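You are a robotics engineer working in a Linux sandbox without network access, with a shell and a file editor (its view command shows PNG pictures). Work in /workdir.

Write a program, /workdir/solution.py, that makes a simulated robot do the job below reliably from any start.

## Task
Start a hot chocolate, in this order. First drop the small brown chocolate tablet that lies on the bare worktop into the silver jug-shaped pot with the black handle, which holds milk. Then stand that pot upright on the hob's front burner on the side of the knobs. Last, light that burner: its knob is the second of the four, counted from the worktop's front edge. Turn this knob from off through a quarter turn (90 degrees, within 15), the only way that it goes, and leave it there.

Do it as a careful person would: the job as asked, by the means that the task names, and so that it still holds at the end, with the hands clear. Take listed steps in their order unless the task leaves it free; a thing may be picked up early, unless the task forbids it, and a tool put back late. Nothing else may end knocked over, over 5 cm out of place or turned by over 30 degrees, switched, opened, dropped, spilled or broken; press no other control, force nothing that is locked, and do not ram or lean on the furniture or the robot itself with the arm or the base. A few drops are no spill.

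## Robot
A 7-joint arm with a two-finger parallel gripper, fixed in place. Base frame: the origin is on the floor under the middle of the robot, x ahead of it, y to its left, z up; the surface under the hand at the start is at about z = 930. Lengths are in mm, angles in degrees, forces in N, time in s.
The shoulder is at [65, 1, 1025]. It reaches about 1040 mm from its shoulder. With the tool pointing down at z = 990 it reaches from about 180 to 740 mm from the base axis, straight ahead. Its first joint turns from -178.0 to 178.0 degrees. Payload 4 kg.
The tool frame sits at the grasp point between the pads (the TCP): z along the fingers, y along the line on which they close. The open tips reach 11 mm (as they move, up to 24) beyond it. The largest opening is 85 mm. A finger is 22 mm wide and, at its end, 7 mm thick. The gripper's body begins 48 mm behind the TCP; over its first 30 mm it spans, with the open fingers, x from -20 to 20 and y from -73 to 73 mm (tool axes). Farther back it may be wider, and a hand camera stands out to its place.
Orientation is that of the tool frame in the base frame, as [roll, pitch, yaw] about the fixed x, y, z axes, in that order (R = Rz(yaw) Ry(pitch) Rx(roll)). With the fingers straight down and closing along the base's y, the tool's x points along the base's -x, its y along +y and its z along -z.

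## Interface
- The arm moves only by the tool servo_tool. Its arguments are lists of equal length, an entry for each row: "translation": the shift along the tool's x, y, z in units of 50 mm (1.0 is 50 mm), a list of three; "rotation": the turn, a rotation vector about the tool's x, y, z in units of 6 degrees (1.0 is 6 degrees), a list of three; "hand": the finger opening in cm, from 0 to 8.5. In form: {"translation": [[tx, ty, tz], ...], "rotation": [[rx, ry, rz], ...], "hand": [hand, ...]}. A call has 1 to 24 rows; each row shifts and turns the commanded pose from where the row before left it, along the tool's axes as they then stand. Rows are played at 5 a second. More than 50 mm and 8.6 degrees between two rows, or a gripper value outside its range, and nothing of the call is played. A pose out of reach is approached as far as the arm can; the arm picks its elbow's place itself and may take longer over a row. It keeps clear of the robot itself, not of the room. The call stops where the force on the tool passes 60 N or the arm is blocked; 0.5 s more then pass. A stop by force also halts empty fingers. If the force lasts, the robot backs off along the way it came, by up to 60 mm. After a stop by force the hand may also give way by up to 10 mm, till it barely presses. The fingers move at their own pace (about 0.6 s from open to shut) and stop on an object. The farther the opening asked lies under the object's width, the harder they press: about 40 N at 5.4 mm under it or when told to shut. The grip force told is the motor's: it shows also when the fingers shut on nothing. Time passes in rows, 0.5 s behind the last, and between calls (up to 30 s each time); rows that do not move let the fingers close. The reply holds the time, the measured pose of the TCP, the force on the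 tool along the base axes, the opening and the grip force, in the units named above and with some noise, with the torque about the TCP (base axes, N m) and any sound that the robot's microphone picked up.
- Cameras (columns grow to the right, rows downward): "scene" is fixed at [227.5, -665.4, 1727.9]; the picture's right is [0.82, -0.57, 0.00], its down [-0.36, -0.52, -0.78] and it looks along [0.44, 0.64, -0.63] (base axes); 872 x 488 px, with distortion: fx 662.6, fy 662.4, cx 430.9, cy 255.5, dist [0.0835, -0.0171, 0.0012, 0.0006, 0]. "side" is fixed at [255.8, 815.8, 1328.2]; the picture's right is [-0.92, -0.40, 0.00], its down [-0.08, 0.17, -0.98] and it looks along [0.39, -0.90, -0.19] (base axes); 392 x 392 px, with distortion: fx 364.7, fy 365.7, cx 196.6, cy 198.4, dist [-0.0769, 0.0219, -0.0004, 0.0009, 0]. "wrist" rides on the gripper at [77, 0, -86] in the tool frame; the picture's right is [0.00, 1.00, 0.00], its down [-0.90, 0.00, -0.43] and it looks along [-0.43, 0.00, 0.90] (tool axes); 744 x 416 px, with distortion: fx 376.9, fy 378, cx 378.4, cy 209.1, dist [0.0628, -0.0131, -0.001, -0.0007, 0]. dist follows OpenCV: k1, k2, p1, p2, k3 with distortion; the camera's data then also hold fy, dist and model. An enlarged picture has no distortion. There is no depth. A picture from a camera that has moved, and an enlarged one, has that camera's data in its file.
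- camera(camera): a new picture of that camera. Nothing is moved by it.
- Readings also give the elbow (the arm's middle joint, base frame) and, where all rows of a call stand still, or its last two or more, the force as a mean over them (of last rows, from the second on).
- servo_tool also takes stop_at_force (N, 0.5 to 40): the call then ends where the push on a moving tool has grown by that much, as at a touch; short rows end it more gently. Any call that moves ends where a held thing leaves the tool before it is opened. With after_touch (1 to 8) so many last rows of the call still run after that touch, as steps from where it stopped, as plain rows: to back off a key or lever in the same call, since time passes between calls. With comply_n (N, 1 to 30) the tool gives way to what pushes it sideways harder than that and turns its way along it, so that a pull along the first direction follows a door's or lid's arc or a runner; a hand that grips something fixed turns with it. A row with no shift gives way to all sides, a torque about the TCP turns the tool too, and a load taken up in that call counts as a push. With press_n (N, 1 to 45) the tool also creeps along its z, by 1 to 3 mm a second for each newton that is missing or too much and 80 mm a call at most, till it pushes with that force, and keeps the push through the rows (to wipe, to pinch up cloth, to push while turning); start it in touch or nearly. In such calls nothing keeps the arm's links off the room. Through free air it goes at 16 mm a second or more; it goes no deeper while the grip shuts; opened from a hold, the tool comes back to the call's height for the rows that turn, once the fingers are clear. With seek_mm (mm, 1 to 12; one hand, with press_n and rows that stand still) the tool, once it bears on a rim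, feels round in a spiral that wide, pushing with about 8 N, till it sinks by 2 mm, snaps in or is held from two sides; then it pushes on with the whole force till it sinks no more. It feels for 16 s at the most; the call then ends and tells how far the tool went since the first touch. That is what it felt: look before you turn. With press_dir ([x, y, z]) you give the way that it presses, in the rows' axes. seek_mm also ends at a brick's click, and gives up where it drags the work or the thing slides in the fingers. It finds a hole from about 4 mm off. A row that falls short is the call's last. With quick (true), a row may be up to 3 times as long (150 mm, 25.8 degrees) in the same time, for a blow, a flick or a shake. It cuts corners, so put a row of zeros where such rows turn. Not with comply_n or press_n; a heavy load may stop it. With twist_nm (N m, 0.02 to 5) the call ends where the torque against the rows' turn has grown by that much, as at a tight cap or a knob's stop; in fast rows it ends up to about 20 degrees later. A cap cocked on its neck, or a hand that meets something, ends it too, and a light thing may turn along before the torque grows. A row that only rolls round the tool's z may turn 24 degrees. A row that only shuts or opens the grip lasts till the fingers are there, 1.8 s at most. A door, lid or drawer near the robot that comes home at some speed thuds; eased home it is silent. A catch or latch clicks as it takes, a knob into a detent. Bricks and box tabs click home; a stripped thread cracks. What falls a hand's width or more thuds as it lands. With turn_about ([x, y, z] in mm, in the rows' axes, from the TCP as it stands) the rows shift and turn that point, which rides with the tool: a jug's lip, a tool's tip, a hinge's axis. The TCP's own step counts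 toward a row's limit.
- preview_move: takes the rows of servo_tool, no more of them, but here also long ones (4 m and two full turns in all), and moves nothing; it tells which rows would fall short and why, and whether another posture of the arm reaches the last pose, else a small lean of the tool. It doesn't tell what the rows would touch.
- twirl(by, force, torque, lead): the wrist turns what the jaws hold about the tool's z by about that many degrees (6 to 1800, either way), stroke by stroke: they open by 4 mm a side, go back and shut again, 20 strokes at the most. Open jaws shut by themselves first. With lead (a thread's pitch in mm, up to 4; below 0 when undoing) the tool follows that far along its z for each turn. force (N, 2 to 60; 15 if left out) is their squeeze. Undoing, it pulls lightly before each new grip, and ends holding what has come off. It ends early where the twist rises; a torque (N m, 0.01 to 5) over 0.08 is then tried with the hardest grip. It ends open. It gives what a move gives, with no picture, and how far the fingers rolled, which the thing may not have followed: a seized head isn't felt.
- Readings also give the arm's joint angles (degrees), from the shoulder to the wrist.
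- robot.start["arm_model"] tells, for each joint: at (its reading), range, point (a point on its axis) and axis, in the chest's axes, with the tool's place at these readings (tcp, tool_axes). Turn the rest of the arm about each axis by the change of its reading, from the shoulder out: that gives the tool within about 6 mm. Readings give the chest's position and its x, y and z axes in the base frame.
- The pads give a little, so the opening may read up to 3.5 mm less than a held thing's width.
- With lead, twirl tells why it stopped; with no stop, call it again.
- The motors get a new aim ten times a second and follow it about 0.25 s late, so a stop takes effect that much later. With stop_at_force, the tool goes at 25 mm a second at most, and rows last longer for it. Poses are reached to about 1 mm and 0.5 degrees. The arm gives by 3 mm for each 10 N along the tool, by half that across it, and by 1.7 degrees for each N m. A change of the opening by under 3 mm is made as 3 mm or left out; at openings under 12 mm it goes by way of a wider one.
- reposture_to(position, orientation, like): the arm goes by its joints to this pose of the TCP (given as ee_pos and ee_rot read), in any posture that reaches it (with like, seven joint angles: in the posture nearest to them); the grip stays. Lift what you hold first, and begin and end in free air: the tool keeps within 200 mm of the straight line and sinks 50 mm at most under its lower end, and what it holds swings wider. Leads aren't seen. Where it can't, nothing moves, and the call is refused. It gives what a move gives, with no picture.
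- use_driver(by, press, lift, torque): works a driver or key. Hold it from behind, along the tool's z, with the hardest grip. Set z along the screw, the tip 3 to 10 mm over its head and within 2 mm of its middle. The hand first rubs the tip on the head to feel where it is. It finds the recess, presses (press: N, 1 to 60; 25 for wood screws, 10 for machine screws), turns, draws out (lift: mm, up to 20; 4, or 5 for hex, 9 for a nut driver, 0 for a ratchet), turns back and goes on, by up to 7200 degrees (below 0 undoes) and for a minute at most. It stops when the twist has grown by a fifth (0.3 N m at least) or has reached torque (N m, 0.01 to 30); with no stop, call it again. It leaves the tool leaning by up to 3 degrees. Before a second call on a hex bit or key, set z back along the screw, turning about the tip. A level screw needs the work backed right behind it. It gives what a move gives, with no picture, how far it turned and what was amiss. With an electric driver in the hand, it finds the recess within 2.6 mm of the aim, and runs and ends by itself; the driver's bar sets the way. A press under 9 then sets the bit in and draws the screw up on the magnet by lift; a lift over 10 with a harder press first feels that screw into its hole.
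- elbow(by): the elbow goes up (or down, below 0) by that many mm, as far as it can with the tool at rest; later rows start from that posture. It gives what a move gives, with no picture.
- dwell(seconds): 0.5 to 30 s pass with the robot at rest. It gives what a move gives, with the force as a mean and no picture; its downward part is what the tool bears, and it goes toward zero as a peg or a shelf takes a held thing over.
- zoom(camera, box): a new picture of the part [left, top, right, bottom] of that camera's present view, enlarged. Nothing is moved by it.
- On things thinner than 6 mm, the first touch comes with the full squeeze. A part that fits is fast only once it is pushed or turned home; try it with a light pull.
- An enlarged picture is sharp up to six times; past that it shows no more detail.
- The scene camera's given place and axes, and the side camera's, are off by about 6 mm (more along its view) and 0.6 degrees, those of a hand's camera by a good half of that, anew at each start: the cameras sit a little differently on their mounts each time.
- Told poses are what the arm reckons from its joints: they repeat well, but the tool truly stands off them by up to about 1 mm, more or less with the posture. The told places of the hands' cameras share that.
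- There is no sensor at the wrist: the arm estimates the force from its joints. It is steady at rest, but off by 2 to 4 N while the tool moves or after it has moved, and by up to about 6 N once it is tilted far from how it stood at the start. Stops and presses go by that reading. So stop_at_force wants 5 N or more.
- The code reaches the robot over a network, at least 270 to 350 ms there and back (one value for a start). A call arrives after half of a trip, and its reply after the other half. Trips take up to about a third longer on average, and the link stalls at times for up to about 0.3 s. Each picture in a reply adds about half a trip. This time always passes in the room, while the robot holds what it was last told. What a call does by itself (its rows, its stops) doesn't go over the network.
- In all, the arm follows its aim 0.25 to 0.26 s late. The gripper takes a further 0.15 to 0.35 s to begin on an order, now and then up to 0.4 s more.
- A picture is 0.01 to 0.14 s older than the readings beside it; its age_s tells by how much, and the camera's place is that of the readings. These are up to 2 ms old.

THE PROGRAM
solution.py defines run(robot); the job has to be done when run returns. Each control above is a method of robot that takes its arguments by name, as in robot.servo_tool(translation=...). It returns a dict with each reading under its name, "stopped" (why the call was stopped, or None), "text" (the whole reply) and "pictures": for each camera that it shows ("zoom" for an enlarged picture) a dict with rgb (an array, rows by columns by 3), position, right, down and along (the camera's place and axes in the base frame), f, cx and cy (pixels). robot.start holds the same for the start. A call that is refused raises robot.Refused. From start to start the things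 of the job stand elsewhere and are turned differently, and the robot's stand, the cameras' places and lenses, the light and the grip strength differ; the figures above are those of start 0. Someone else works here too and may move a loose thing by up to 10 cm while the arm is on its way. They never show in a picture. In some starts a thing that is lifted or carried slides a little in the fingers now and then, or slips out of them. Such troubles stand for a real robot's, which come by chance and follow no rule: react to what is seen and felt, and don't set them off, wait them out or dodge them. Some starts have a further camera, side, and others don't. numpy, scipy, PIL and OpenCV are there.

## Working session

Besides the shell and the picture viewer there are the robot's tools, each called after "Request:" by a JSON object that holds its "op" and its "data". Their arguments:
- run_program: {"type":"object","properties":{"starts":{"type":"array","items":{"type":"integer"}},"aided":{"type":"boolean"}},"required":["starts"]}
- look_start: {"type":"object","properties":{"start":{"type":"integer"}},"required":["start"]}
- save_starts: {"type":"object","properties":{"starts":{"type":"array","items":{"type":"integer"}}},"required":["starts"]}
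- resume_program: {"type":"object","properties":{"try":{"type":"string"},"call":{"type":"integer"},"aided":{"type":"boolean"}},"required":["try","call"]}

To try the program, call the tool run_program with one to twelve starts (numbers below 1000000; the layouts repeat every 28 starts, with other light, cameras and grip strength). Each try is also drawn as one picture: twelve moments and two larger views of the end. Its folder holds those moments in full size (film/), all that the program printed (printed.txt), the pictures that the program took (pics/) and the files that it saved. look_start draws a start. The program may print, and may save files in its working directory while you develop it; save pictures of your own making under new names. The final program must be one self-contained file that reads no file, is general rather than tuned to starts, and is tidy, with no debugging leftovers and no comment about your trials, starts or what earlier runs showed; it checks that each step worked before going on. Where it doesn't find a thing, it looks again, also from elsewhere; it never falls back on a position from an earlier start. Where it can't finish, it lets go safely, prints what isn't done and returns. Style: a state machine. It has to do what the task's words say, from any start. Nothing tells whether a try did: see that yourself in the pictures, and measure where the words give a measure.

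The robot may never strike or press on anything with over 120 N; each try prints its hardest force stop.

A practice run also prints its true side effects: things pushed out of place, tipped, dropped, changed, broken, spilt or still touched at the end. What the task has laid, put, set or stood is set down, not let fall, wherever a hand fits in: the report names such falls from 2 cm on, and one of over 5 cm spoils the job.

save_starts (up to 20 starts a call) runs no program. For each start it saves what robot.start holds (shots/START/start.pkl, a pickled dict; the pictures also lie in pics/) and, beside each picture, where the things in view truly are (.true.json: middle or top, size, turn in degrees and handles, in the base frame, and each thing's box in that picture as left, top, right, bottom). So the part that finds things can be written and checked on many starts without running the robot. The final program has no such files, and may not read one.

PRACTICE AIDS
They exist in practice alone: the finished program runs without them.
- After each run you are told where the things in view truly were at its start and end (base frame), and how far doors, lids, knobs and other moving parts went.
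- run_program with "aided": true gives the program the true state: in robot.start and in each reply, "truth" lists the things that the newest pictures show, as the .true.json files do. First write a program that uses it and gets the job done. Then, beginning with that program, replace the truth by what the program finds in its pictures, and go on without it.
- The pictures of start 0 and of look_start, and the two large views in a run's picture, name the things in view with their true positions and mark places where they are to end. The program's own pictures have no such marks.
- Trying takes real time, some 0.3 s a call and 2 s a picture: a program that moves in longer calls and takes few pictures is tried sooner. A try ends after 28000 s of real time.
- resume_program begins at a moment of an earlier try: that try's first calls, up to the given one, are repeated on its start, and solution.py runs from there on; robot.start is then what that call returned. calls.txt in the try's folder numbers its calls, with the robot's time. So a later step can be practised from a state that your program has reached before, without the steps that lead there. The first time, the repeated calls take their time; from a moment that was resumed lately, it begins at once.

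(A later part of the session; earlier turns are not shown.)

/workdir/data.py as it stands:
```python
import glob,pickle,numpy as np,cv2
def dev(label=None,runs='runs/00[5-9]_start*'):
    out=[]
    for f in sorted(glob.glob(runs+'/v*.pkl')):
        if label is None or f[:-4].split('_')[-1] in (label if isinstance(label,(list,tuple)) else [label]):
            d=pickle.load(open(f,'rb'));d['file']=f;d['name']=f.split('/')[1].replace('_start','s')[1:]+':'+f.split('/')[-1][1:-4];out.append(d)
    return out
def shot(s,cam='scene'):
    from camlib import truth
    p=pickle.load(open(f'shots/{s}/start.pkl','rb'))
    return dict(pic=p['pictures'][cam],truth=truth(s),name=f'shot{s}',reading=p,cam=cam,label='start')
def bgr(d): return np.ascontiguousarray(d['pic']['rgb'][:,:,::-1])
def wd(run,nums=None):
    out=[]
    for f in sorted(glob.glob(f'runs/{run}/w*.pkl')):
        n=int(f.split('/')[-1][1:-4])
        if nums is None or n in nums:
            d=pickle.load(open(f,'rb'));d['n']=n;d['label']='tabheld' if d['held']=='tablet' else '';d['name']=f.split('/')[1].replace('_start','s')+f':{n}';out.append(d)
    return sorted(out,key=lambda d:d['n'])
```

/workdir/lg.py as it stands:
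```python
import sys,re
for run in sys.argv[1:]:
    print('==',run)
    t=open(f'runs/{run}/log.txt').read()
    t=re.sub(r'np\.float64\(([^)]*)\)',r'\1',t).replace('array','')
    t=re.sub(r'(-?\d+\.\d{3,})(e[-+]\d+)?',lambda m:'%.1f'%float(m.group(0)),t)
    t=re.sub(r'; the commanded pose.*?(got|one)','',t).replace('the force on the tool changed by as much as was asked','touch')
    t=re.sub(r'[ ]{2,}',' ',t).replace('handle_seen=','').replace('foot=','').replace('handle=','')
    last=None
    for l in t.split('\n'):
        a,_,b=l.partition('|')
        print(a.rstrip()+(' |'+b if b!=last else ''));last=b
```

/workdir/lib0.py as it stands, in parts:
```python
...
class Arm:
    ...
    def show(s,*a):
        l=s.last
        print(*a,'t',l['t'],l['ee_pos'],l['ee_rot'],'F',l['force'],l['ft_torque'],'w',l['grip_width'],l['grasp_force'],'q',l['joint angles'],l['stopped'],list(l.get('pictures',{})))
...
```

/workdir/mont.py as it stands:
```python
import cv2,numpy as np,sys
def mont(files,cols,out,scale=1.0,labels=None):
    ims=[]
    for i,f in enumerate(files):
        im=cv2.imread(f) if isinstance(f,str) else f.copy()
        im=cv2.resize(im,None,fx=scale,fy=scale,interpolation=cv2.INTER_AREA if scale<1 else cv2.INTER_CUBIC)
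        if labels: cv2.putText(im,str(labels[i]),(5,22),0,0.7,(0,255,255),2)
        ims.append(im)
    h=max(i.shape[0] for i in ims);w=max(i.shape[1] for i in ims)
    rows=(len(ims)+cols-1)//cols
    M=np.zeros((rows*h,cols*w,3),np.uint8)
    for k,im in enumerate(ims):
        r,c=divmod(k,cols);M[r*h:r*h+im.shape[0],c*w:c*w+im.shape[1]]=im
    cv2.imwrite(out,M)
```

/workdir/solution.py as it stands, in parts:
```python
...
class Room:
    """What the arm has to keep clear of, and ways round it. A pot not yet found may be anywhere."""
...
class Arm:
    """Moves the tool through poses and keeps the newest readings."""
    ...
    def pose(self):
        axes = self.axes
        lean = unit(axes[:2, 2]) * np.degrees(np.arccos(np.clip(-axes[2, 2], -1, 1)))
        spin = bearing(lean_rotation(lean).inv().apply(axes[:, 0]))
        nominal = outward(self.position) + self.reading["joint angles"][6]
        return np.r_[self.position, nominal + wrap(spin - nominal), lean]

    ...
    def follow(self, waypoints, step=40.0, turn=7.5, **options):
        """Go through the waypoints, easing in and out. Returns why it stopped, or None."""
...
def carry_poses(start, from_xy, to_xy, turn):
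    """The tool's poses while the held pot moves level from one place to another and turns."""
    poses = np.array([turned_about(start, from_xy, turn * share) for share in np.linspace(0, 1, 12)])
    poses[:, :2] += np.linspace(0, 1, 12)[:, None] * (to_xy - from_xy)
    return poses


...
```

```bash
cd /workdir; python lg.py 009_start25 | cut -c1-230 | sed -n '8,45p'; sed -n 22,42p runs/009_start25/calls.txt; ls runs/009_start25/film; grep -c "released.*thud" runs/009*/log.txt
```

```text
 pot Pot(xy=([ 452.4, -186.2 ]), 930.0, -60.0, True)
 rim Pot(xy=([ 461.6, -187.7]), 930.0, -61.5, True) [1.2] (-61.5, 18.2, 2.7) | t 38.2 [452.7, -185.8, 1186.5, -0.6, 0.0, 0.0] F [0.5, 2.8, -0.1] w 85.3 
> locate_tablet
 tablet Tablet(centre=([ 604.5, -246.1, 940. ]), yaw=71.9, size=(36.0, 28.0, 20.0))
> take_tablet
 tablet Tablet(centre=([ 617.2, -244.1 , 940. ]), yaw=250.3, size=(36.0, 28.0, 20.0)) 0.88 | t 44.5 [603.4, -245.7, 1004.5, 71.9, 0.0, -0.2] F [1.1, 0.1, 0.0] w 54.0 
> take_tablet
 tablet Tablet(centre=([ 617.3, -244.3, 940. ]), yaw=70.9, size=(36.0, 28.0, 20.0)) 0.88 | t 46.9 [618.1, -243.8, 1004.9, 70.4, -0.2, 0.5] F [1.2, -0.3, -0.3] w 54.0 
> reach_over_pot | t 54.2 [617.5, -245.0, 980.2, 70.9, -0.2, -0.2] F [0.9, 0.4, -2.9] w 27.6 
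 rim Pot(xy=([ 463.6, -189.6]), 930.0, -109.0, False) [1.18] (-60.0, 3.5, 0.1) | t 56.9 [460.7, -188.2, 1161.8, 70.8, 0.3, 0.3] F [-0.2, -1.0, 0.5] w 27.6 
> drop_tablet
 released | t 63.5 [463.6, -189.3, 1083.3, 70.9, 0.1, -0.1] F [0.4, -0.5, 0.2] w 37.7 heard: thud
> check_tablet | t 65.3 [463.0, -190.3, 1152.0, 70.8, 0.1, 0.3] F [-1.1, -0.7, -1.1] w 37.7 
 rim Pot(xy=([ 461.7, -190.3]), 930.0, -114.1, False) [1.12] (-58.5, 4.9, 2.4) | t 66.7 [455.1, -213.3, 1182.5, 70.8, 0.0, 0.4] F [1.1, 0.3, -0.6] w 37.7 
 in pot 0.75
> take_pot
 rim Pot(xy=([ 464.2, -191.0]), 930.0, -89.4, False) [1.09] (-60.0, 3.4, 0.3) | t 70.2 [417.8, -145.0, 1145.7, 44.8, 7.8, -8.2] F [1.5, -0.1, -1.4] w 40.5 
> carry_pot | t 76.9 [429.9, -155.7, 1072.6, 44.7, 7.9, -8.0] F [-0.1, 0.8, 0.5] w 2.8 
 lifted | t 79.3 [428.9, -155.9, 1158.7, 44.4, 9.5, -9.6] F [1.1, -0.4, -6.0] w 3.2 
> stand_pot | t 84.1 [598.9, 188.5, 1158.2, 109.4, 13.5, 4.3] F [0.0, -2.3, -1.9] w 4.3 
 touch | t 86.6 [599.3, 187.6, 1131.2, 109.4, 13.1, 4.5] F [1.5, -1.4, -1.5] w 0.0 stopped in row 9: the held thing left the tool
> recover | t 89.0 [598.3, 188.5, 1110.3, 109.5, 13.6, 4.3] F [-0.1, -1.5, 0.3] w 0.0 
> locate_pot | t 95.5 [584.4, 183.9, 1170.5, 109.5, 13.7, 4.3] F [-1.4, 0.3, -1.0] w 28.0 
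 pot Pot(xy=([ 590.2, -478.9]), 930.0, -75.7, False) | t 111.9 [450.5, -184.4, 1261.5, 44.9, 4.4, -1.7] F [0.2, 1.0, 0.5] w 28.0 
 rim None [0.83] | t 116.1 [559.9, -453.4, 1179.9, -17.4, 18.3, -16.9] F [0.5, -0.1, -0.9] w 28.0 
> locate_pot
 pot Pot(xy=([563.0, 254.1 ]), 980.0, 69.6, False) | t 138.7 [408.1, 233.4, 1221.1, 30.1, 27.6, 16.0] F [0.4, -0.3, -1.6] w 28.0 
 rim None [0.63] | t 142.8 [541.6, 244.0, 1234.4, 2.0, 13.6, 6.8] F [0.0, 1.0, -0.2] w 28.0 
> locate_pot
> recover
> locate_pot | t 144.9 [541.8, 243.6, 1234.2, 2.1, 13.6, 6.9] F [0.9, 1.2, -0.7] w 28.0 
 pot Pot(xy=([563.0, 254.0 ]), 980.0, 69.6, False)
 rim None [0.58] | t 147.3 [540.4, 242.9, 1234.2, 1.6, 13.6, 6.8] F [1.7, 1.3, -1.0] w 28.0 
> locate_pot
 pot Pot(xy=([563.0, 254.1]), 980.0, 69.6, False) | t 182.4 [407.8, 233.9, 1220.3, 29.9, 28.1, 15.7] F [1.5, 1.5, 1.6] w 28.0 
 rim None [0.67] | t 186.6 [540.3, 243.8, 1233.8, 1.8, 13.1, 6.7] F [1.2, 1.7, 0.0] w 28.0 
> locate_pot
> recover
22 61.7 s servo_tool
23 63.5 s servo_tool
24 65.3 s servo_tool
25 66.7 s servo_tool
26 67.1 s camera
27 70.2 s servo_tool
28 70.5 s camera
29 74.9 s servo_tool
30 76.9 s servo_tool
31 79.3 s servo_tool
32 84.1 s servo_tool
33 86.6 s servo_tool
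34 89.0 s servo_tool
35 90.3 s dwell
36 91.6 s dwell
37 93.3 s servo_tool
38 95.5 s servo_tool
39 95.9 s camera
40 101.0 s servo_tool
41 105.4 s servo_tool
42 105.7 s camera
00_0s.png
01_19s.png
02_39s.png
03_57s.png
04_77s.png
05_96s.png
06_120s.png
07_140s.png
08_166s.png
09_189s.png
10_226s.png
11_237s.png
runs/009_start20/log.txt:1
runs/009_start21/log.txt:0
runs/009_start22/log.txt:1
runs/009_start23/log.txt:1
runs/009_start24/log.txt:1
runs/009_start25/log.txt:1
runs/009_start26/log.txt:1
runs/009_start27/log.txt:1
```

View /workdir/runs/009_start25/film.png

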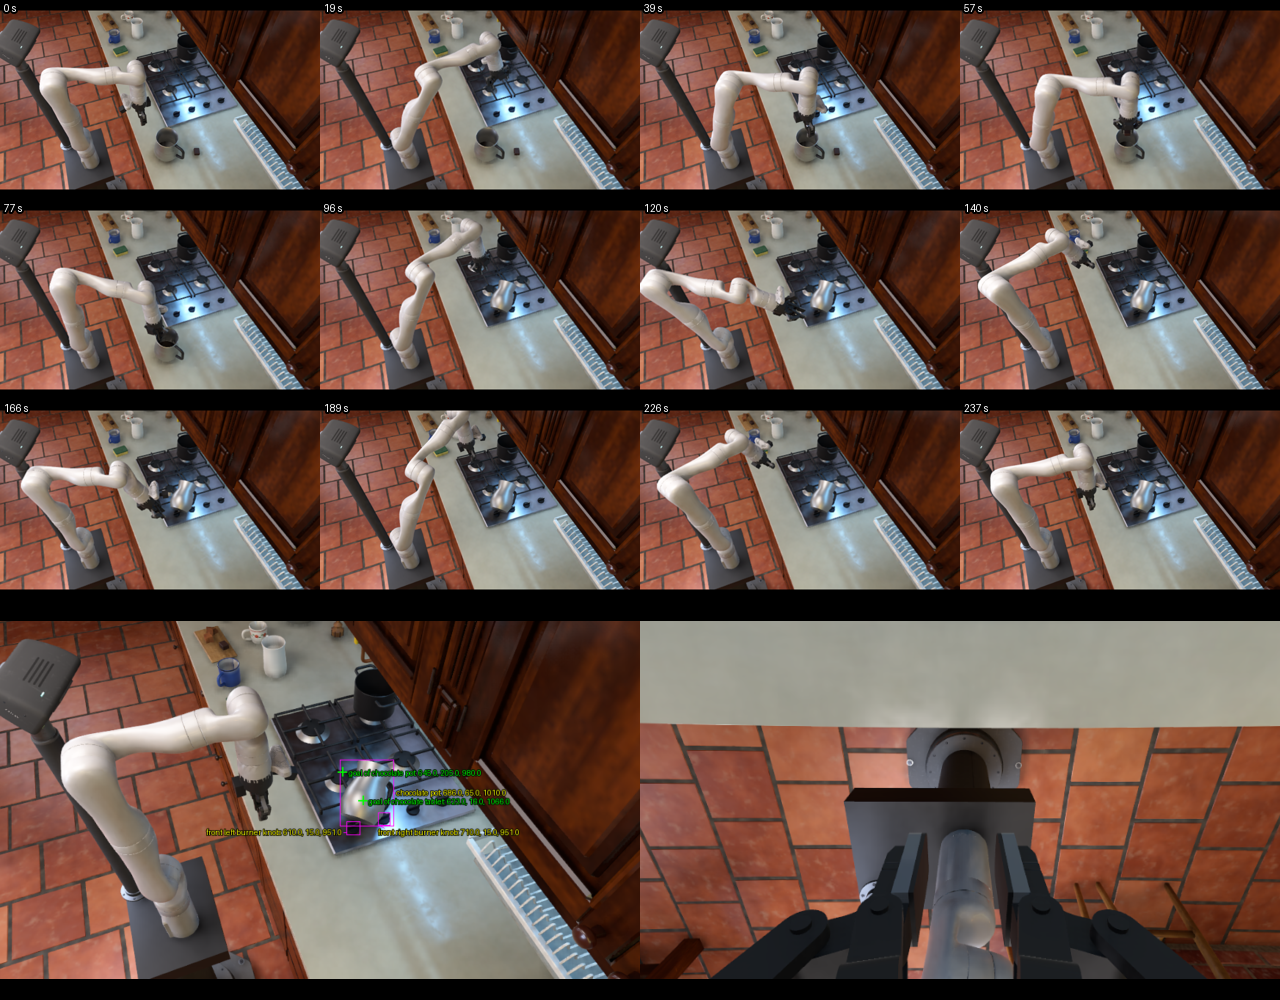

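```bash
cd /workdir && python - <<'E'
import cv2
from mont import mont
a=cv2.imread('runs/009_start25/film/04_77s.png');b=cv2.imread('runs/009_start25/film/05_96s.png');print(a.shape)
mont([a[230:450,350:570],b[140:360,370:590]],2,'v/show.png',3)
E
cat runs/006_start4/printed.txt | cut -c1-200 | tail -25; cat src/aided_job.py | sed -n 1,30p; grep -h -E "carry_pot|lifted|stand_pot|touch \|" runs/00[89]*/log.txt | awk -F'|' '{print $1,$2}' | cut -c1-120 | grep -v "row [45]:" | head -80
```

```text
(400, 640, 3)
   truth dropped chocolate tablet [499.0, -183.0, 944.0] 93.0 0
prepot t 53.0 [437.3, -153.0, 1150.2, -112.0, 10.2, -4.2] F [1.4, 1.1, 1.2] [0.06, 0.41, -0.04] w 40.3 0.0 q [2.5, 4.3, 27.5, 84.4, -2.4, 80.8, -87.1] None []
atpot t 57.1 [449.1, -158.8, 1080.5, -112.1, 10.2, -4.2] F [1.3, 1.1, 0.7] [-0.04, 0.12, -0.07] w 40.3 0.0 q [1.4, 7.1, 27.4, 94.2, -4.1, 68.5, -85.4] None []
grip t 58.9 [449.3, -158.6, 1081.4, -112.0, 10.8, -4.4] F [2.2, -0.7, 1.1] [0.03, -0.17, -0.05] w 6.5 25.6 q [1.6, 6.5, 27.4, 94.8, -4.0, 67.7, -85.5] None ['mean force: [2.02, 0.0, 0.99]']
   truth gripped chocolate tablet [498.0, -183.0, 944.0] 92.0 0
   truth gripped chocolate pot [516.0, -187.0, 1013.0] 155.0 0
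lift t 61.6 [449.3, -158.7, 1150.3, -112.5, 12.2, -5.3] F [0.5, 1.5, -3.8] [0.06, 0.48, -0.12] w 6.5 25.8 q [2.2, 4.5, 27.1, 84.6, -2.4, 78.1, -87.7] None []
   truth lifted chocolate tablet [500.0, -183.0, 1013.0] 92.0 0
   truth lifted chocolate pot [516.0, -188.0, 1082.0] 154.0 0
carried t 66.9 [595.7, 188.4, 1151.4, -70.6, 13.4, 4.8] F [2.2, 0.1, -3.8] [0.04, 0.58, -0.15] w 6.0 25.3 q [25.4, 25.4, 11.7, 56.4, -6.0, 84.5, -86.2] None []
   truth carried chocolate tablet [636.0, 196.0, 998.0] 130.0 1
   truth carried chocolate pot [670.0, 211.0, 1068.0] -167.0 1
down t 69.2 [594.5, 188.8, 1147.7, -70.6, 13.8, 4.7] F [1.8, 0.6, -1.2] [0.16, 0.56, -0.18] w 6.0 25.9 q [25.8, 24.8, 11.7, 58.0, -5.7, 83.0, -86.4] stopped in row 5: the force on the tool changed by 
   truth down chocolate tablet [635.0, 196.0, 995.0] 130.0 1
   truth down chocolate pot [669.0, 211.0, 1064.0] -167.0 1
open t 71.6 [595.7, 189.0, 1147.8, -70.6, 13.3, 4.7] F [1.0, -1.2, -0.1] [0.37, 0.14, -0.05] w 40.1 0.1 q [25.5, 25.4, 11.7, 56.9, -5.9, 84.0, -86.3] None ['mean force: [1.09, -0.84, -0.1]']
off t 73.7 [583.9, 184.3, 1196.0, -70.7, 18.8, 6.6] F [0.6, 0.4, 0.7] [0.2, 0.16, -0.19] w 40.1 0.1 q [26.2, 19.7, 11.8, 58.3, -5.2, 82.4, -86.7] None []
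   truth placed chocolate tablet [635.0, 196.0, 994.0] 131.0 0
   truth placed chocolate pot [669.0, 212.0, 1063.0] -166.0 0
preknob t 78.2 [707.4, 15.3, 1026.2, 0.1, 2.8, 0.2] F [0.8, -0.3, 0.0] [0.11, 0.16, -0.05] w 36.0 0.0 q [1.9, 49.5, 2.6, 33.6, -2.2, 94.1, -0.4] None []
atknob t 82.0 [708.6, 15.1, 976.3, 0.0, 2.8, 0.2] F [-0.1, 0.1, 1.6] [0.04, -0.1, 0.0] w 36.0 0.0 q [2.0, 49.3, 2.4, 43.1, -2.0, 84.8, -0.3] None []
grip t 84.0 [708.3, 14.8, 976.3, 0.0, 3.3, 0.2] F [-1.1, -1.3, 1.4] [0.11, 0.11, -0.02] w 8.9 25.8 q [2.0, 48.8, 2.4, 44.2, -2.0, 83.7, -0.3] None ['mean force: [-0.88, -0.68, 1.4]']
turn t 87.2 [708.7, 14.3, 976.5, 44.8, 2.5, 0.3] F [-0.5, -1.9, 1.4] [0.35, 0.67, -0.26] w 9.1 25.4 q [-0.9, 50.0, -6.0, 42.1, 4.4, 85.5, 41.7] None []
turn t 90.4 [709.2, 14.2, 976.5, 89.9, 2.6, -0.1] F [-1.2, -1.4, 1.3] [0.16, 0.41, -0.24] w 9.6 25.9 q [-3.3, 50.7, -14.1, 41.7, 11.3, 85.9, 83.8] None []
end t 95.9 [707.1, 13.9, 1060.8, 89.7, 9.9, 0.1] F [1.1, -0.1, -2.0] [0.23, 0.01, -0.12] w 36.0 0.0 q [-4.1, 42.7, -14.8, 42.7, 10.9, 85.6, 83.8] None []

import pickle
class Dev:
    def __init__(s,robot):
        s.robot=robot;s.room=Room();s.arm=Arm(robot,s.room);s.n=0;s.known={}
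    def log(s,*a):
        l=s.arm.reading
        print(*a,'t',l['t'],s.arm.pose.round(1).tolist(),'F',l['force'],l['ft_torque'],'w',l['grip_width'],l['grasp_force'],'q',l['joint angles'],l['stopped'],[x for x in l['text'].split('\n') if x.split(':')[0] not in ('t','ee_pos','ee_rot','force','ft_torque','grip_width','grasp_force','joint angles','elbow','chest position','chest axes',"joints allow a turn about the tool's z of")])
    def see(s,cam,label):
        r=s.robot.camera(camera=cam)
        for x in r['truth']:
            old=s.known.get(x['name'])
            if old and 'choc' in x['name'] and old['centre']!=x['centre']: print('   truth',label,x['name'],x['centre'],x['yaw'],x['tilt'])
            s.known[x['name']]=x
        s.n+=1
        pickle.dump(dict(pic=r['pictures'][cam],truth=dict(s.known),label=label,cam=cam,reading={k:v for k,v in s.arm.reading.items() if k not in('pictures','truth')}),open(f'v{s.n:02d}_{label}.pkl','wb'))
        T=s.known;b=T['front right burner'];p=T['chocolate pot'];t=T['chocolate tablet']
        s.room.hob=Hob(np.array(b['top'][:2]),wrap(b['yaw']+180))
        s.room.pot=Pot(np.array(p['centre'][:2])+26.5*heading(p['yaw']),p['foot_top_z'][0],wrap(p['yaw']+180))
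        s.tab=Tablet(np.array(t['centre']),t['yaw'],TABLET_SIZE)
    def run(s):
        arm,room=s.arm,s.room
        arm.unfold();s.log('home');s.see('scene','home');hob=room.hob
        tg=hob.to_base([40,-110,965]);o=outward(tg)
        for k in (90,-90):
            arm.travel(viewing_pose(room,tg,170,o+k,85));s.log('hob');s.see('wrist','hob')
        arm.travel(viewing_pose(room,room.pot.mouth,75,arm.pose[3],85,60));s.log('potview');s.see('wrist','potview')
        for attempt in range(3):
            for k in range(4):
                g,w=tablet_grasp(room,s.tab,arm.pose[3]);old=s.tab.centre;arm.asked_opening=w+24
> carry_pot   t 109.7 [432.7, -162.2, 1072.3, 66.5, 10.5, -4.6] F [-0.1, -2.4, -0.3] w 4.0 
  lifted   t 112.1 [433.0, -160.7, 1158.7, 66.8, 12.0, -5.2] F [0.6, -0.1, -7.1] w 4.0 
> stand_pot   t 116.5 [596.7, 143.4, 1157.8, 104.9, 14.0, 3.3] F [-0.8, -0.5, -6.9] w 4.0 
  touch   t 120.0 [596.0, 142.1, 1123.0, 104.7, 14.0, 3.6] F [-0.8, -0.5, -4.3] w 4.0 stopped in row 14: the force on th
> carry_pot   t 78.0 [426.1, -88.1, 1072.3, -136.9, 7.9, -8.3] F [-0.3, -2.4, 0.4] w 3.9 
  lifted   t 80.7 [426.4, -88.5, 1158.3, -136.8, 9.0, -9.8] F [0.0, 0.4, -5.7] w 3.9 
> stand_pot   t 85.2 [548.8, 188.8, 1158.7, -68.8, 13.7, 4.9] F [0.4, -0.8, -4.0] w 3.9 
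  touch   t 88.8 [548.5, 188.4, 1122.4, -69.0, 13.4, 4.9] F [0.8, 1.4, -3.1] w 3.6 stopped in row 14: the force on the t
> carry_pot   t 83.2 [374.4, -128.5, 1073.2, -135.3, 7.9, -8.2] F [1.3, -1.0, 3.2] w 4.4 
  lifted   t 85.7 [374.5, -129.2, 1157.8, -135.9, 8.9, -9.3] F [-0.6, -0.2, -5.6] w 4.4 
> stand_pot   t 90.1 [547.7, 139.7, 1157.8, -74.2, 14.0, 3.2] F [0.1, 0.1, -2.7] w 4.4 
  touch   t 93.8 [547.4, 139.3, 1123.0, -74.1, 14.0, 3.4] F [0.4, 0.9, -3.3] w 4.4 stopped in row 14: the force on the t
> carry_pot   t 86.7 [437.9, 230.2, 1072.0, 55.4, 9.4, -6.1] F [-0.3, -0.8, 1.4] w 6.0 
> carry_pot   t 109.9 [424.3, 189.5, 1073.3, -29.2, 5.6, 10.3] F [-2.1, -0.4, 2.0] w 6.5 
  lifted   t 112.4 [425.1, 191.0, 1158.3, -29.5, 6.5, 11.4] F [-0.8, -1.3, -5.5] w 6.5 
> stand_pot   t 117.5 [276.3, 563.1, 1159.0, -42.2, 9.0, 10.6] F [0.1, -2.9, -5.6] w 6.5 
  touch   t 120.3 [275.2, 562.8, 1137.6, -42.6, 9.5, 10.7] F [-1.1, -0.8, -2.0] w 6.5 stopped in row 10: the force on th
> carry_pot   t 70.2 [432.7, -155.2, 1072.8, 67.6, 10.7, -4.1] F [0.1, 0.5, 0.7] w 6.8 
  lifted   t 72.7 [433.0, -154.8, 1157.4, 67.0, 12.2, -5.2] F [-0.6, 1.3, -7.7] w 6.4 
> stand_pot   t 78.1 [601.7, 234.0, 1157.8, 113.3, 13.1, 5.3] F [-1.1, -0.9, -4.9] w 6.4 
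  touch   t 81.7 [601.8, 233.8, 1122.5, 113.3, 13.2, 5.3] F [-0.6, 1.4, -2.4] w 6.4 stopped in row 14: the force on the 
> carry_pot   t 72.8 [484.4, -153.2, 1073.4, 70.4, 10.9, -4.1] F [-0.3, 0.0, 2.8] w 6.0 
  lifted   t 75.4 [485.1, -153.9, 1157.2, 70.2, 12.5, -4.4] F [-0.9, -0.7, -4.2] w 6.0 
> stand_pot   t 80.7 [651.9, 236.4, 1158.0, 111.8, 13.1, 5.1] F [-1.2, -2.3, -4.0] w 5.2 
  touch   t 84.1 [651.6, 235.7, 1125.3, 111.8, 13.2, 5.0] F [-2.2, -0.5, -1.3] w 5.2 stopped in row 13: the force on the
> carry_pot   t 72.4 [476.4, -155.6, 1072.7, -110.1, 10.5, -4.1] F [1.6, 1.1, -0.7] w 2.8 
  lifted   t 74.8 [476.5, -157.2, 1158.2, -110.9, 12.6, -4.7] F [0.7, -0.5, -6.4] w 2.8 
> stand_pot   t 79.2 [646.1, 144.1, 1158.1, -76.1, 13.9, 3.4] F [1.3, -0.9, -4.4] w 2.8 
  touch   t 82.8 [646.0, 143.9, 1122.8, -76.1, 13.9, 3.2] F [0.5, -0.3, -3.3] w 2.8 stopped in row 14: the force on the 
> carry_pot   t 130.1 [444.4, -162.6, 1073.4, 67.1, 10.6, -4.6] F [1.0, 0.7, -1.6] w 6.5 
  lifted   t 132.7 [444.5, -162.9, 1157.9, 66.6, 12.0, -5.2] F [0.0, 1.3, -7.0] w 6.5 
> stand_pot   t 137.7 [596.3, 190.2, 1157.5, 109.8, 13.6, 4.5] F [-1.5, 0.6, -5.6] w 6.5 
  touch   t 141.2 [596.8, 189.4, 1122.9, 109.6, 13.7, 4.6] F [-0.3, 1.7, -4.4] w 6.5 stopped in row 14: the force on the
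> carry_pot   t 87.2 [454.0, -140.1, 1072.7, 4.7, 1.0, -11.2] F [-1.6, 4.0, -0.5] w 3.7 
  lifted   t 89.6 [456.1, -138.7, 1158.2, 4.8, 0.8, -13.4] F [0.2, 2.4, -5.7] w 3.2 
> stand_pot   t 97.5 [548.7, 186.7, 1158.7, 111.0, 13.3, 4.8] F [0.4, 2.5, -5.5] w 3.2 
  touch   t 101.0 [548.8, 186.4, 1122.8, 111.0, 13.6, 5.1] F [-1.2, 1.2, -1.7] w 3.2 stopped in row 14: the force on the
> carry_pot   t 78.0 [493.4, -180.2, 1072.3, -112.6, 10.5, -4.8] F [1.3, 0.4, 1.7] w 4.8 
  lifted   t 80.5 [494.5, -180.7, 1158.4, -113.0, 12.1, -5.1] F [0.6, -0.7, -4.9] w 4.8 
> stand_pot   t 85.5 [649.3, 190.4, 1158.7, -71.9, 14.0, 4.1] F [0.0, -0.4, -5.2] w 4.8 
  touch   t 89.0 [650.0, 190.2, 1122.8, -72.0, 13.9, 4.3] F [1.1, 0.4, -1.2] w 4.8 stopped in row 14: the force on the t
> carry_pot   t 75.0 [490.3, -143.7, 1072.7, -108.9, 10.6, -3.6] F [-0.4, -1.0, 2.1] w 3.0 
  lifted   t 77.8 [489.4, -143.0, 1157.4, -108.6, 12.8, -4.3] F [-1.5, -0.3, -4.9] w 3.0 
> stand_pot   t 83.6 [647.9, 235.5, 1159.5, -68.1, 13.5, 5.0] F [-1.0, 0.1, -4.3] w 3.0 
  touch   t 87.3 [648.1, 234.0, 1122.1, -68.1, 13.4, 5.3] F [-0.5, -0.1, -0.4] w 3.0 stopped in row 14: the force on the
> carry_pot   t 75.5 [515.2, -122.1, 1072.8, -94.0, 11.2, -0.6] F [1.0, -0.7, 2.3] w 2.9 
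  lifted   t 77.9 [514.6, -120.4, 1158.2, -93.4, 13.4, -1.3] F [-0.8, -1.7, -3.6] w 2.9 
> stand_pot   t 82.7 [647.4, 215.8, 1160.2, -102.2, 14.2, -2.8] F [-1.5, -1.1, -2.3] w 2.9 
  touch   t 86.7 [647.3, 215.6, 1122.3, -102.3, 14.3, -2.7] F [-1.3, -0.7, -2.8] w 2.9 stopped in row 15: the force on t
> carry_pot   t 76.5 [429.1, -129.5, 1071.8, 70.9, 11.0, -3.8] F [0.8, 0.7, 1.4] w 6.1 
  lifted   t 78.9 [429.6, -130.4, 1158.7, 70.5, 12.4, -4.3] F [0.1, 0.1, -4.8] w 6.1 
> stand_pot   t 83.9 [599.0, 235.9, 1158.6, 113.8, 13.3, 5.6] F [-0.6, -0.7, -3.9] w 6.1 
  touch   t 87.7 [599.8, 235.9, 1122.0, 113.7, 13.3, 5.6] F [0.0, 0.6, -1.4] w 6.1 stopped in row 15: the force on the t
> carry_pot   t 76.9 [429.9, -155.7, 1072.6, 44.7, 7.9, -8.0] F [-0.1, 0.8, 0.5] w 2.8 
  lifted   t 79.3 [428.9, -155.9, 1158.7, 44.4, 9.5, -9.6] F [1.1, -0.4, -6.0] w 3.2 
> stand_pot   t 84.1 [598.9, 188.5, 1158.2, 109.4, 13.5, 4.3] F [0.0, -2.3, -1.9] w 4.3 
  touch   t 86.6 [599.3, 187.6, 1131.2, 109.4, 13.1, 4.5] F [1.5, -1.4, -1.5] w 0.0 stopped in row 9: the held thing lef
> carry_pot   t 72.4 [441.9, -116.0, 1072.5, -106.9, 11.1, -3.3] F [0.5, 0.9, 0.7] w 6.0 
  lifted   t 75.1 [442.7, -115.7, 1158.4, -107.0, 12.5, -3.9] F [-0.5, 2.8, -5.3] w 6.0 
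> stand_pot   t 80.1 [598.6, 234.9, 1157.3, -66.2, 13.1, 5.6] F [-0.6, 1.1, -3.3] w 4.8 
  touch   t 83.7 [598.8, 234.6, 1124.7, -66.3, 13.3, 5.5] F [-1.1, -0.2, -2.0] w 4.8 stopped in row 14: the force on the
> carry_pot   t 80.4 [387.4, -90.7, 1072.8, -105.4, 10.9, -3.2] F [0.4, 0.5, 1.2] w 4.4 
  lifted   t 82.8 [387.9, -90.8, 1158.0, -105.6, 12.6, -3.3] F [0.1, 0.2, -4.9] w 4.4 
> stand_pot   t 87.4 [551.4, 234.0, 1158.1, -64.6, 13.1, 5.7] F [-0.8, -0.9, -4.3] w 4.4 
  touch   t 90.9 [551.8, 233.5, 1122.9, -64.7, 13.2, 5.7] F [-1.0, -0.1, 0.0] w 4.4 stopped in row 14: the force on the 
```

View /workdir/v/show.png

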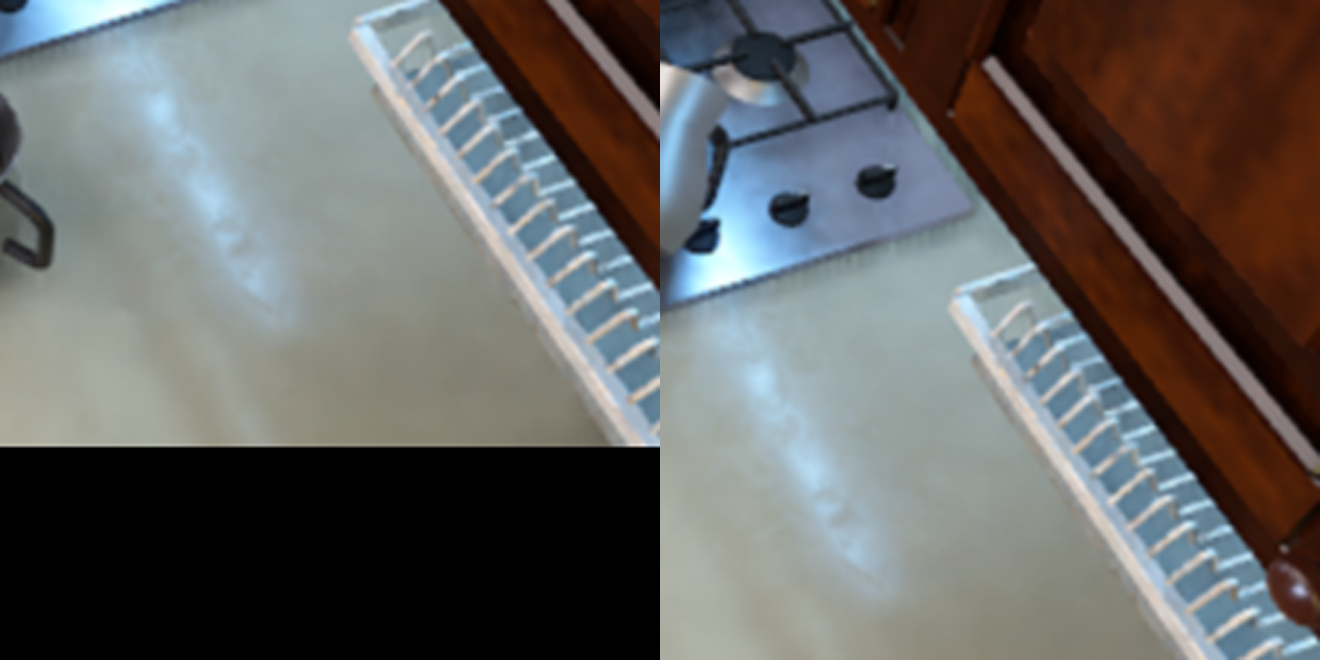

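```bash
cd /workdir && python - <<'E'
import cv2
from mont import mont
from data import *
a=cv2.imread('runs/009_start25/film/04_77s.png');b=cv2.imread('runs/009_start25/film/05_96s.png')
ds=wd('009_start25');print([(d['n'],d['cam'],d['reading']['t']) for d in ds])
w=[d for d in ds if d['reading']['t']>90 and d['cam']=='wrist']
mont([cv2.resize(a[170:330,250:430],(468,416)),cv2.resize(b[90:250,270:450],(468,416)),bgr(ds[10]),bgr(w[0]),bgr(w[1]),bgr(w[3])],2,'v/show.png',.9)
E
```

```text
[(1, 'scene', 11.1), (2, 'wrist', 19.5), (3, 'wrist', 27.9), (4, 'scene', 27.9), (5, 'wrist', 38.2), (6, 'scene', 38.2), (7, 'wrist', 44.5), (8, 'wrist', 46.9), (9, 'wrist', 56.9), (10, 'wrist', 66.7), (11, 'wrist', 70.2), (12, 'scene', 95.5), (13, 'wrist', 105.4), (14, 'wrist', 111.9), (15, 'wrist', 116.1), (16, 'wrist', 119.9), (17, 'wrist', 123.0), (18, 'wrist', 127.0), (19, 'wrist', 130.0), (20, 'wrist', 135.6), (21, 'wrist', 138.7), (22, 'scene', 138.7), (23, 'wrist', 142.8), (24, 'scene', 144.9), (25, 'wrist', 147.3), (26, 'wrist', 150.8), (27, 'wrist', 157.2), (28, 'wrist', 163.0), (29, 'wrist', 166.0), (30, 'wrist', 170.6), (31, 'wrist', 173.6), (32, 'wrist', 179.3), (33, 'wrist', 182.4), (34, 'scene', 182.4), (35, 'wrist', 186.6), (36, 'scene', 188.6), (37, 'wrist', 191.2), (38, 'wrist', 194.6), (39, 'wrist', 201.0), (40, 'wrist', 206.8), (41, 'wrist', 210.3), (42, 'wrist', 214.5), (43, 'wrist', 217.5), (44, 'wrist', 223.1), (45, 'wrist', 226.2), (46, 'scene', 226.2), (47, 'scene', 229.7), (48, 'wrist', 233.0)]
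```

View /workdir/v/show.png

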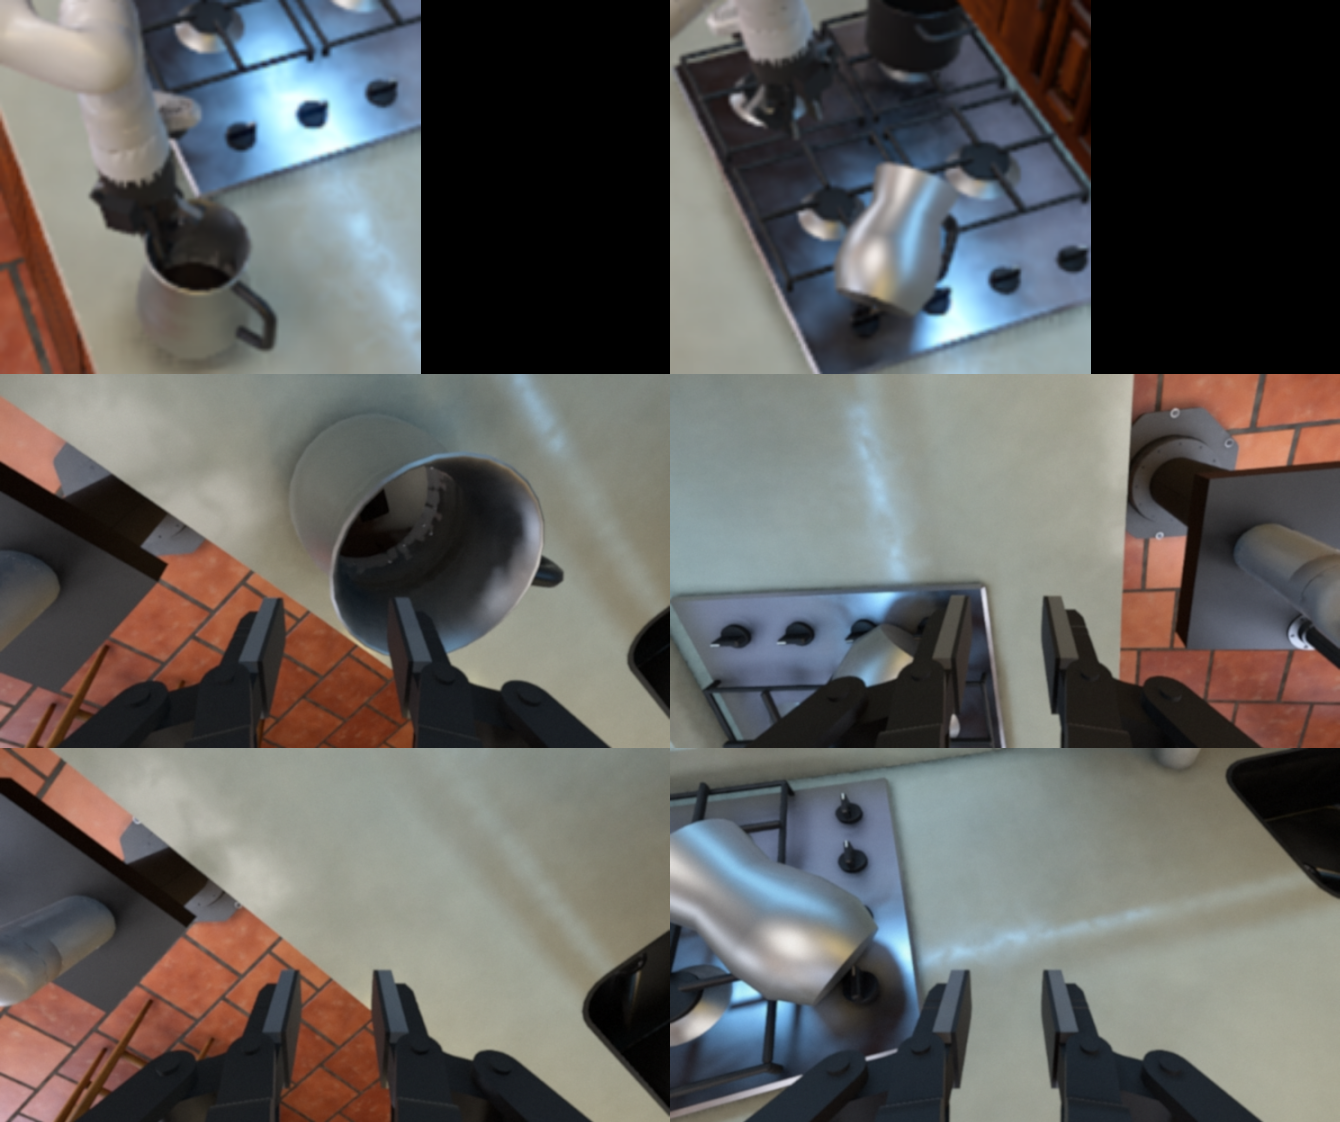

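```bash
cd /workdir && cp solution.py good_009.py && cat > exp_base.py <<'E'

import pickle
class Dev:
    def __init__(s,robot):
        s.robot=robot;s.room=Room();s.arm=Arm(robot,s.room);s.n=0;s.known={}
    def take(s,r):
        for x in r.get('truth',[]): s.known[x['name']]=x
    def log(s,*a):
        l=s.arm.reading;s.take(l);p=s.known.get('chocolate pot',{})
        with open('log.txt','a') as f: print(*a,'t',l['t'],s.arm.pose.round(1).tolist(),'F',l['force'],l['ft_torque'],'w',l['grip_width'],l['grasp_force'],(l['stopped'] or '')[:50],l.get('heard',''),'POT',p.get('centre'),p.get('yaw'),'tilt',p.get('tilt'),p.get('foot_top_z'),file=f)
    def see(s,cam,label):
        r=s.robot.camera(camera=cam);s.take(r);s.n+=1
        pickle.dump(dict(pic=r['pictures'][cam],truth=dict(s.known),label=label,cam=cam,reading={k:v for k,v in s.arm.reading.items() if k not in('pictures','truth')}),open(f'v{s.n:02d}_{label}.pkl','wb'))
E
cat > mkexp.py <<'E'
import sys
s=''.join(open(f'src/{n}.py').read() for n in ('a_head','b_vision','c_motion','d_plan'))+open('exp_base.py').read()+open(sys.argv[1]).read()
compile(s,'x','exec');open('solution.py','w').write(s)
E
cat > exp1.py <<'E'
def run(robot):
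    s=Dev(robot);arm=s.arm;arm.asked_opening=0
    g=arm.pose;xy=np.array([464.2,-191.]);burner=np.array([645.,205.])
    s.see('wrist','held');s.log('start')
    lifted=g+[0,0,86,0,0,0];lifted[4:]*=14/11
    arm.follow([lifted],step=15);s.see('wrist','held');s.log('lifted')
    P=carry_poses(lifted,xy,burner,64.7)
    for k in (2,4,6,8,10,11):
        st=arm.follow(P[k-1:k+1] if k<11 else P[k:],step=22,turn=5);s.see('wrist','held');s.log('carry',k)
        if st: break
E
python mkexp.py exp1.py
```

```text
(no output)
```

Request:
{"op": "resume_program", "data": {"try": "009_start25", "call": 30, "aided": true}}

```text
start 25: the program ran to its end; ended at 95 s after 15 calls; force stops 0; side effects: olleta tipped; picture: runs/010_start25/film.png
truly, at the start (base frame, mm): chocolate tablet middle [616.0, -245.0, 940.0], turned -109.0 degrees; chocolate pot middle [473.0, -209.0, 1013.0], turned 119.0 degrees; front right burner top [645.0, 205.0, 980.0], turned -180.0 degrees; front right burner knob middle [710.0, 15.0, 951.0], turned to 0.0 degrees (shut 0.0, open 160.0); front left burner knob middle [610.0, 15.0, 951.0], turned to 0.0 degrees (shut 0.0, open 160.0)
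truly, at the end (base frame, mm): chocolate tablet middle [638.0, 43.0, 981.0], turned -106.0 degrees; chocolate pot middle [667.0, 74.0, 1022.0], turned -179.0 degrees; front right burner top [645.0, 205.0, 980.0], turned -180.0 degrees; front right burner knob middle [710.0, 15.0, 951.0], turned to 0.0 degrees (shut 0.0, open 160.0); front left burner knob middle [610.0, 15.0, 951.0], turned to 0.2 degrees (shut 0.0, open 160.0); back right burner knob middle [810.0, 15.0, 951.0], turned to 0.0 degrees (shut 0.0, open 160.0); clay pot middle [875.0, 450.0, 1035.0], turned -90.0 degrees; back left burner knob middle [910.0, 15.0, 951.0], turned to 0.0 degrees (shut 0.0, open 160.0)
truly, parts that move: front right burner knob turns from 0 (shut) to 160 (open) degrees: 0 at the start, 0 to 0 on the way, 0 at the end; front left burner knob turns from 0 (shut) to 160 (open) degrees: 0 at the start, 0 to 0.5 on the way, 0.2 at the end; back right burner knob turns from 0 (shut) to 160 (open) degrees: 0 at the start, 0 to 0 on the way, 0 at the end; back left burner knob turns from 0 (shut) to 160 (open) degrees: 0 at the start, 0 to 0 on the way, 0 at the end; cutlery second drawer slides from 0 (shut) to 340 (open) mm: 0 at the start, 0 to 0 on the way, 0 at the end
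```

```bash
cd /workdir; cat runs/010_start25/log.txt; python - <<'E'
from data import *
from mont import mont
ds=dev(runs='runs/010_start25');mont([bgr(d) for d in ds],3,'v/show.png',.7,[d['name'] for d in ds])
E
```

```text
start t 76.9 [430.0, -155.7, 1072.5, 44.7, 7.9, -8.0] F [-0.1, 0.8, 0.5] [0.03, -0.31, 0.31] w 2.8 25.7   POT [472.0, -211.0, 1013.0] 117.0 tilt 0 [929.0, 1097.0]
lifted t 79.8 [429.6, -156.7, 1157.8, 44.5, 9.6, -9.8] F [0.8, 0.4, -6.3] [0.15, 0.26, -0.05] w 3.2 25.5   POT [476.0, -217.0, 1063.0] 116.0 tilt 1 [978.0, 1148.0]
carry 2 t 82.3 [456.5, -91.0, 1159.1, 56.4, 12.2, -8.1] F [-1.0, -0.4, -4.5] [0.34, -0.13, -0.01] w 4.3 26.7   POT [506.0, -134.0, 1052.0] 128.0 tilt 9 [954.0, 1150.0]
carry 4 t 84.7 [484.8, -28.1, 1158.2, 68.0, 13.2, -5.2] F [-0.7, -1.7, -5.2] [0.43, 0.0, 0.1] w 4.3 27.4   POT [541.0, -60.0, 1051.0] 140.0 tilt 9 [953.0, 1149.0]
carry 6 t 87.2 [513.8, 34.6, 1158.8, 80.3, 14.0, -2.3] F [1.1, -1.5, -5.0] [0.27, 0.23, 0.0] w 4.3 27.6   POT [574.0, 16.0, 1050.0] 152.0 tilt 11 [950.0, 1150.0]
carry 8 t 89.6 [546.1, 95.6, 1158.4, 91.9, 14.3, 0.1] F [-0.4, 1.2, -2.4] [-0.18, 0.18, 0.1] w 5.2 28.2   POT [598.0, 55.0, 1048.0] 157.0 tilt 25 [934.0, 1163.0]
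carry 10 t 92.0 [580.9, 157.7, 1159.7, 103.6, 13.6, 3.4] F [0.2, -2.1, -1.4] [0.07, 0.26, 0.02] w 5.6 28.4   POT [629.0, 90.0, 1060.0] 158.0 tilt 45 [947.0, 1173.0]
carry 11 t 94.1 [598.7, 189.9, 1158.0, 109.3, 13.8, 4.8] F [-0.8, -1.7, -0.9] [0.04, -0.18, 0.03] w 4.1 26.6   POT [642.0, 110.0, 1061.0] 156.0 tilt 53 [950.0, 1173.0]
```

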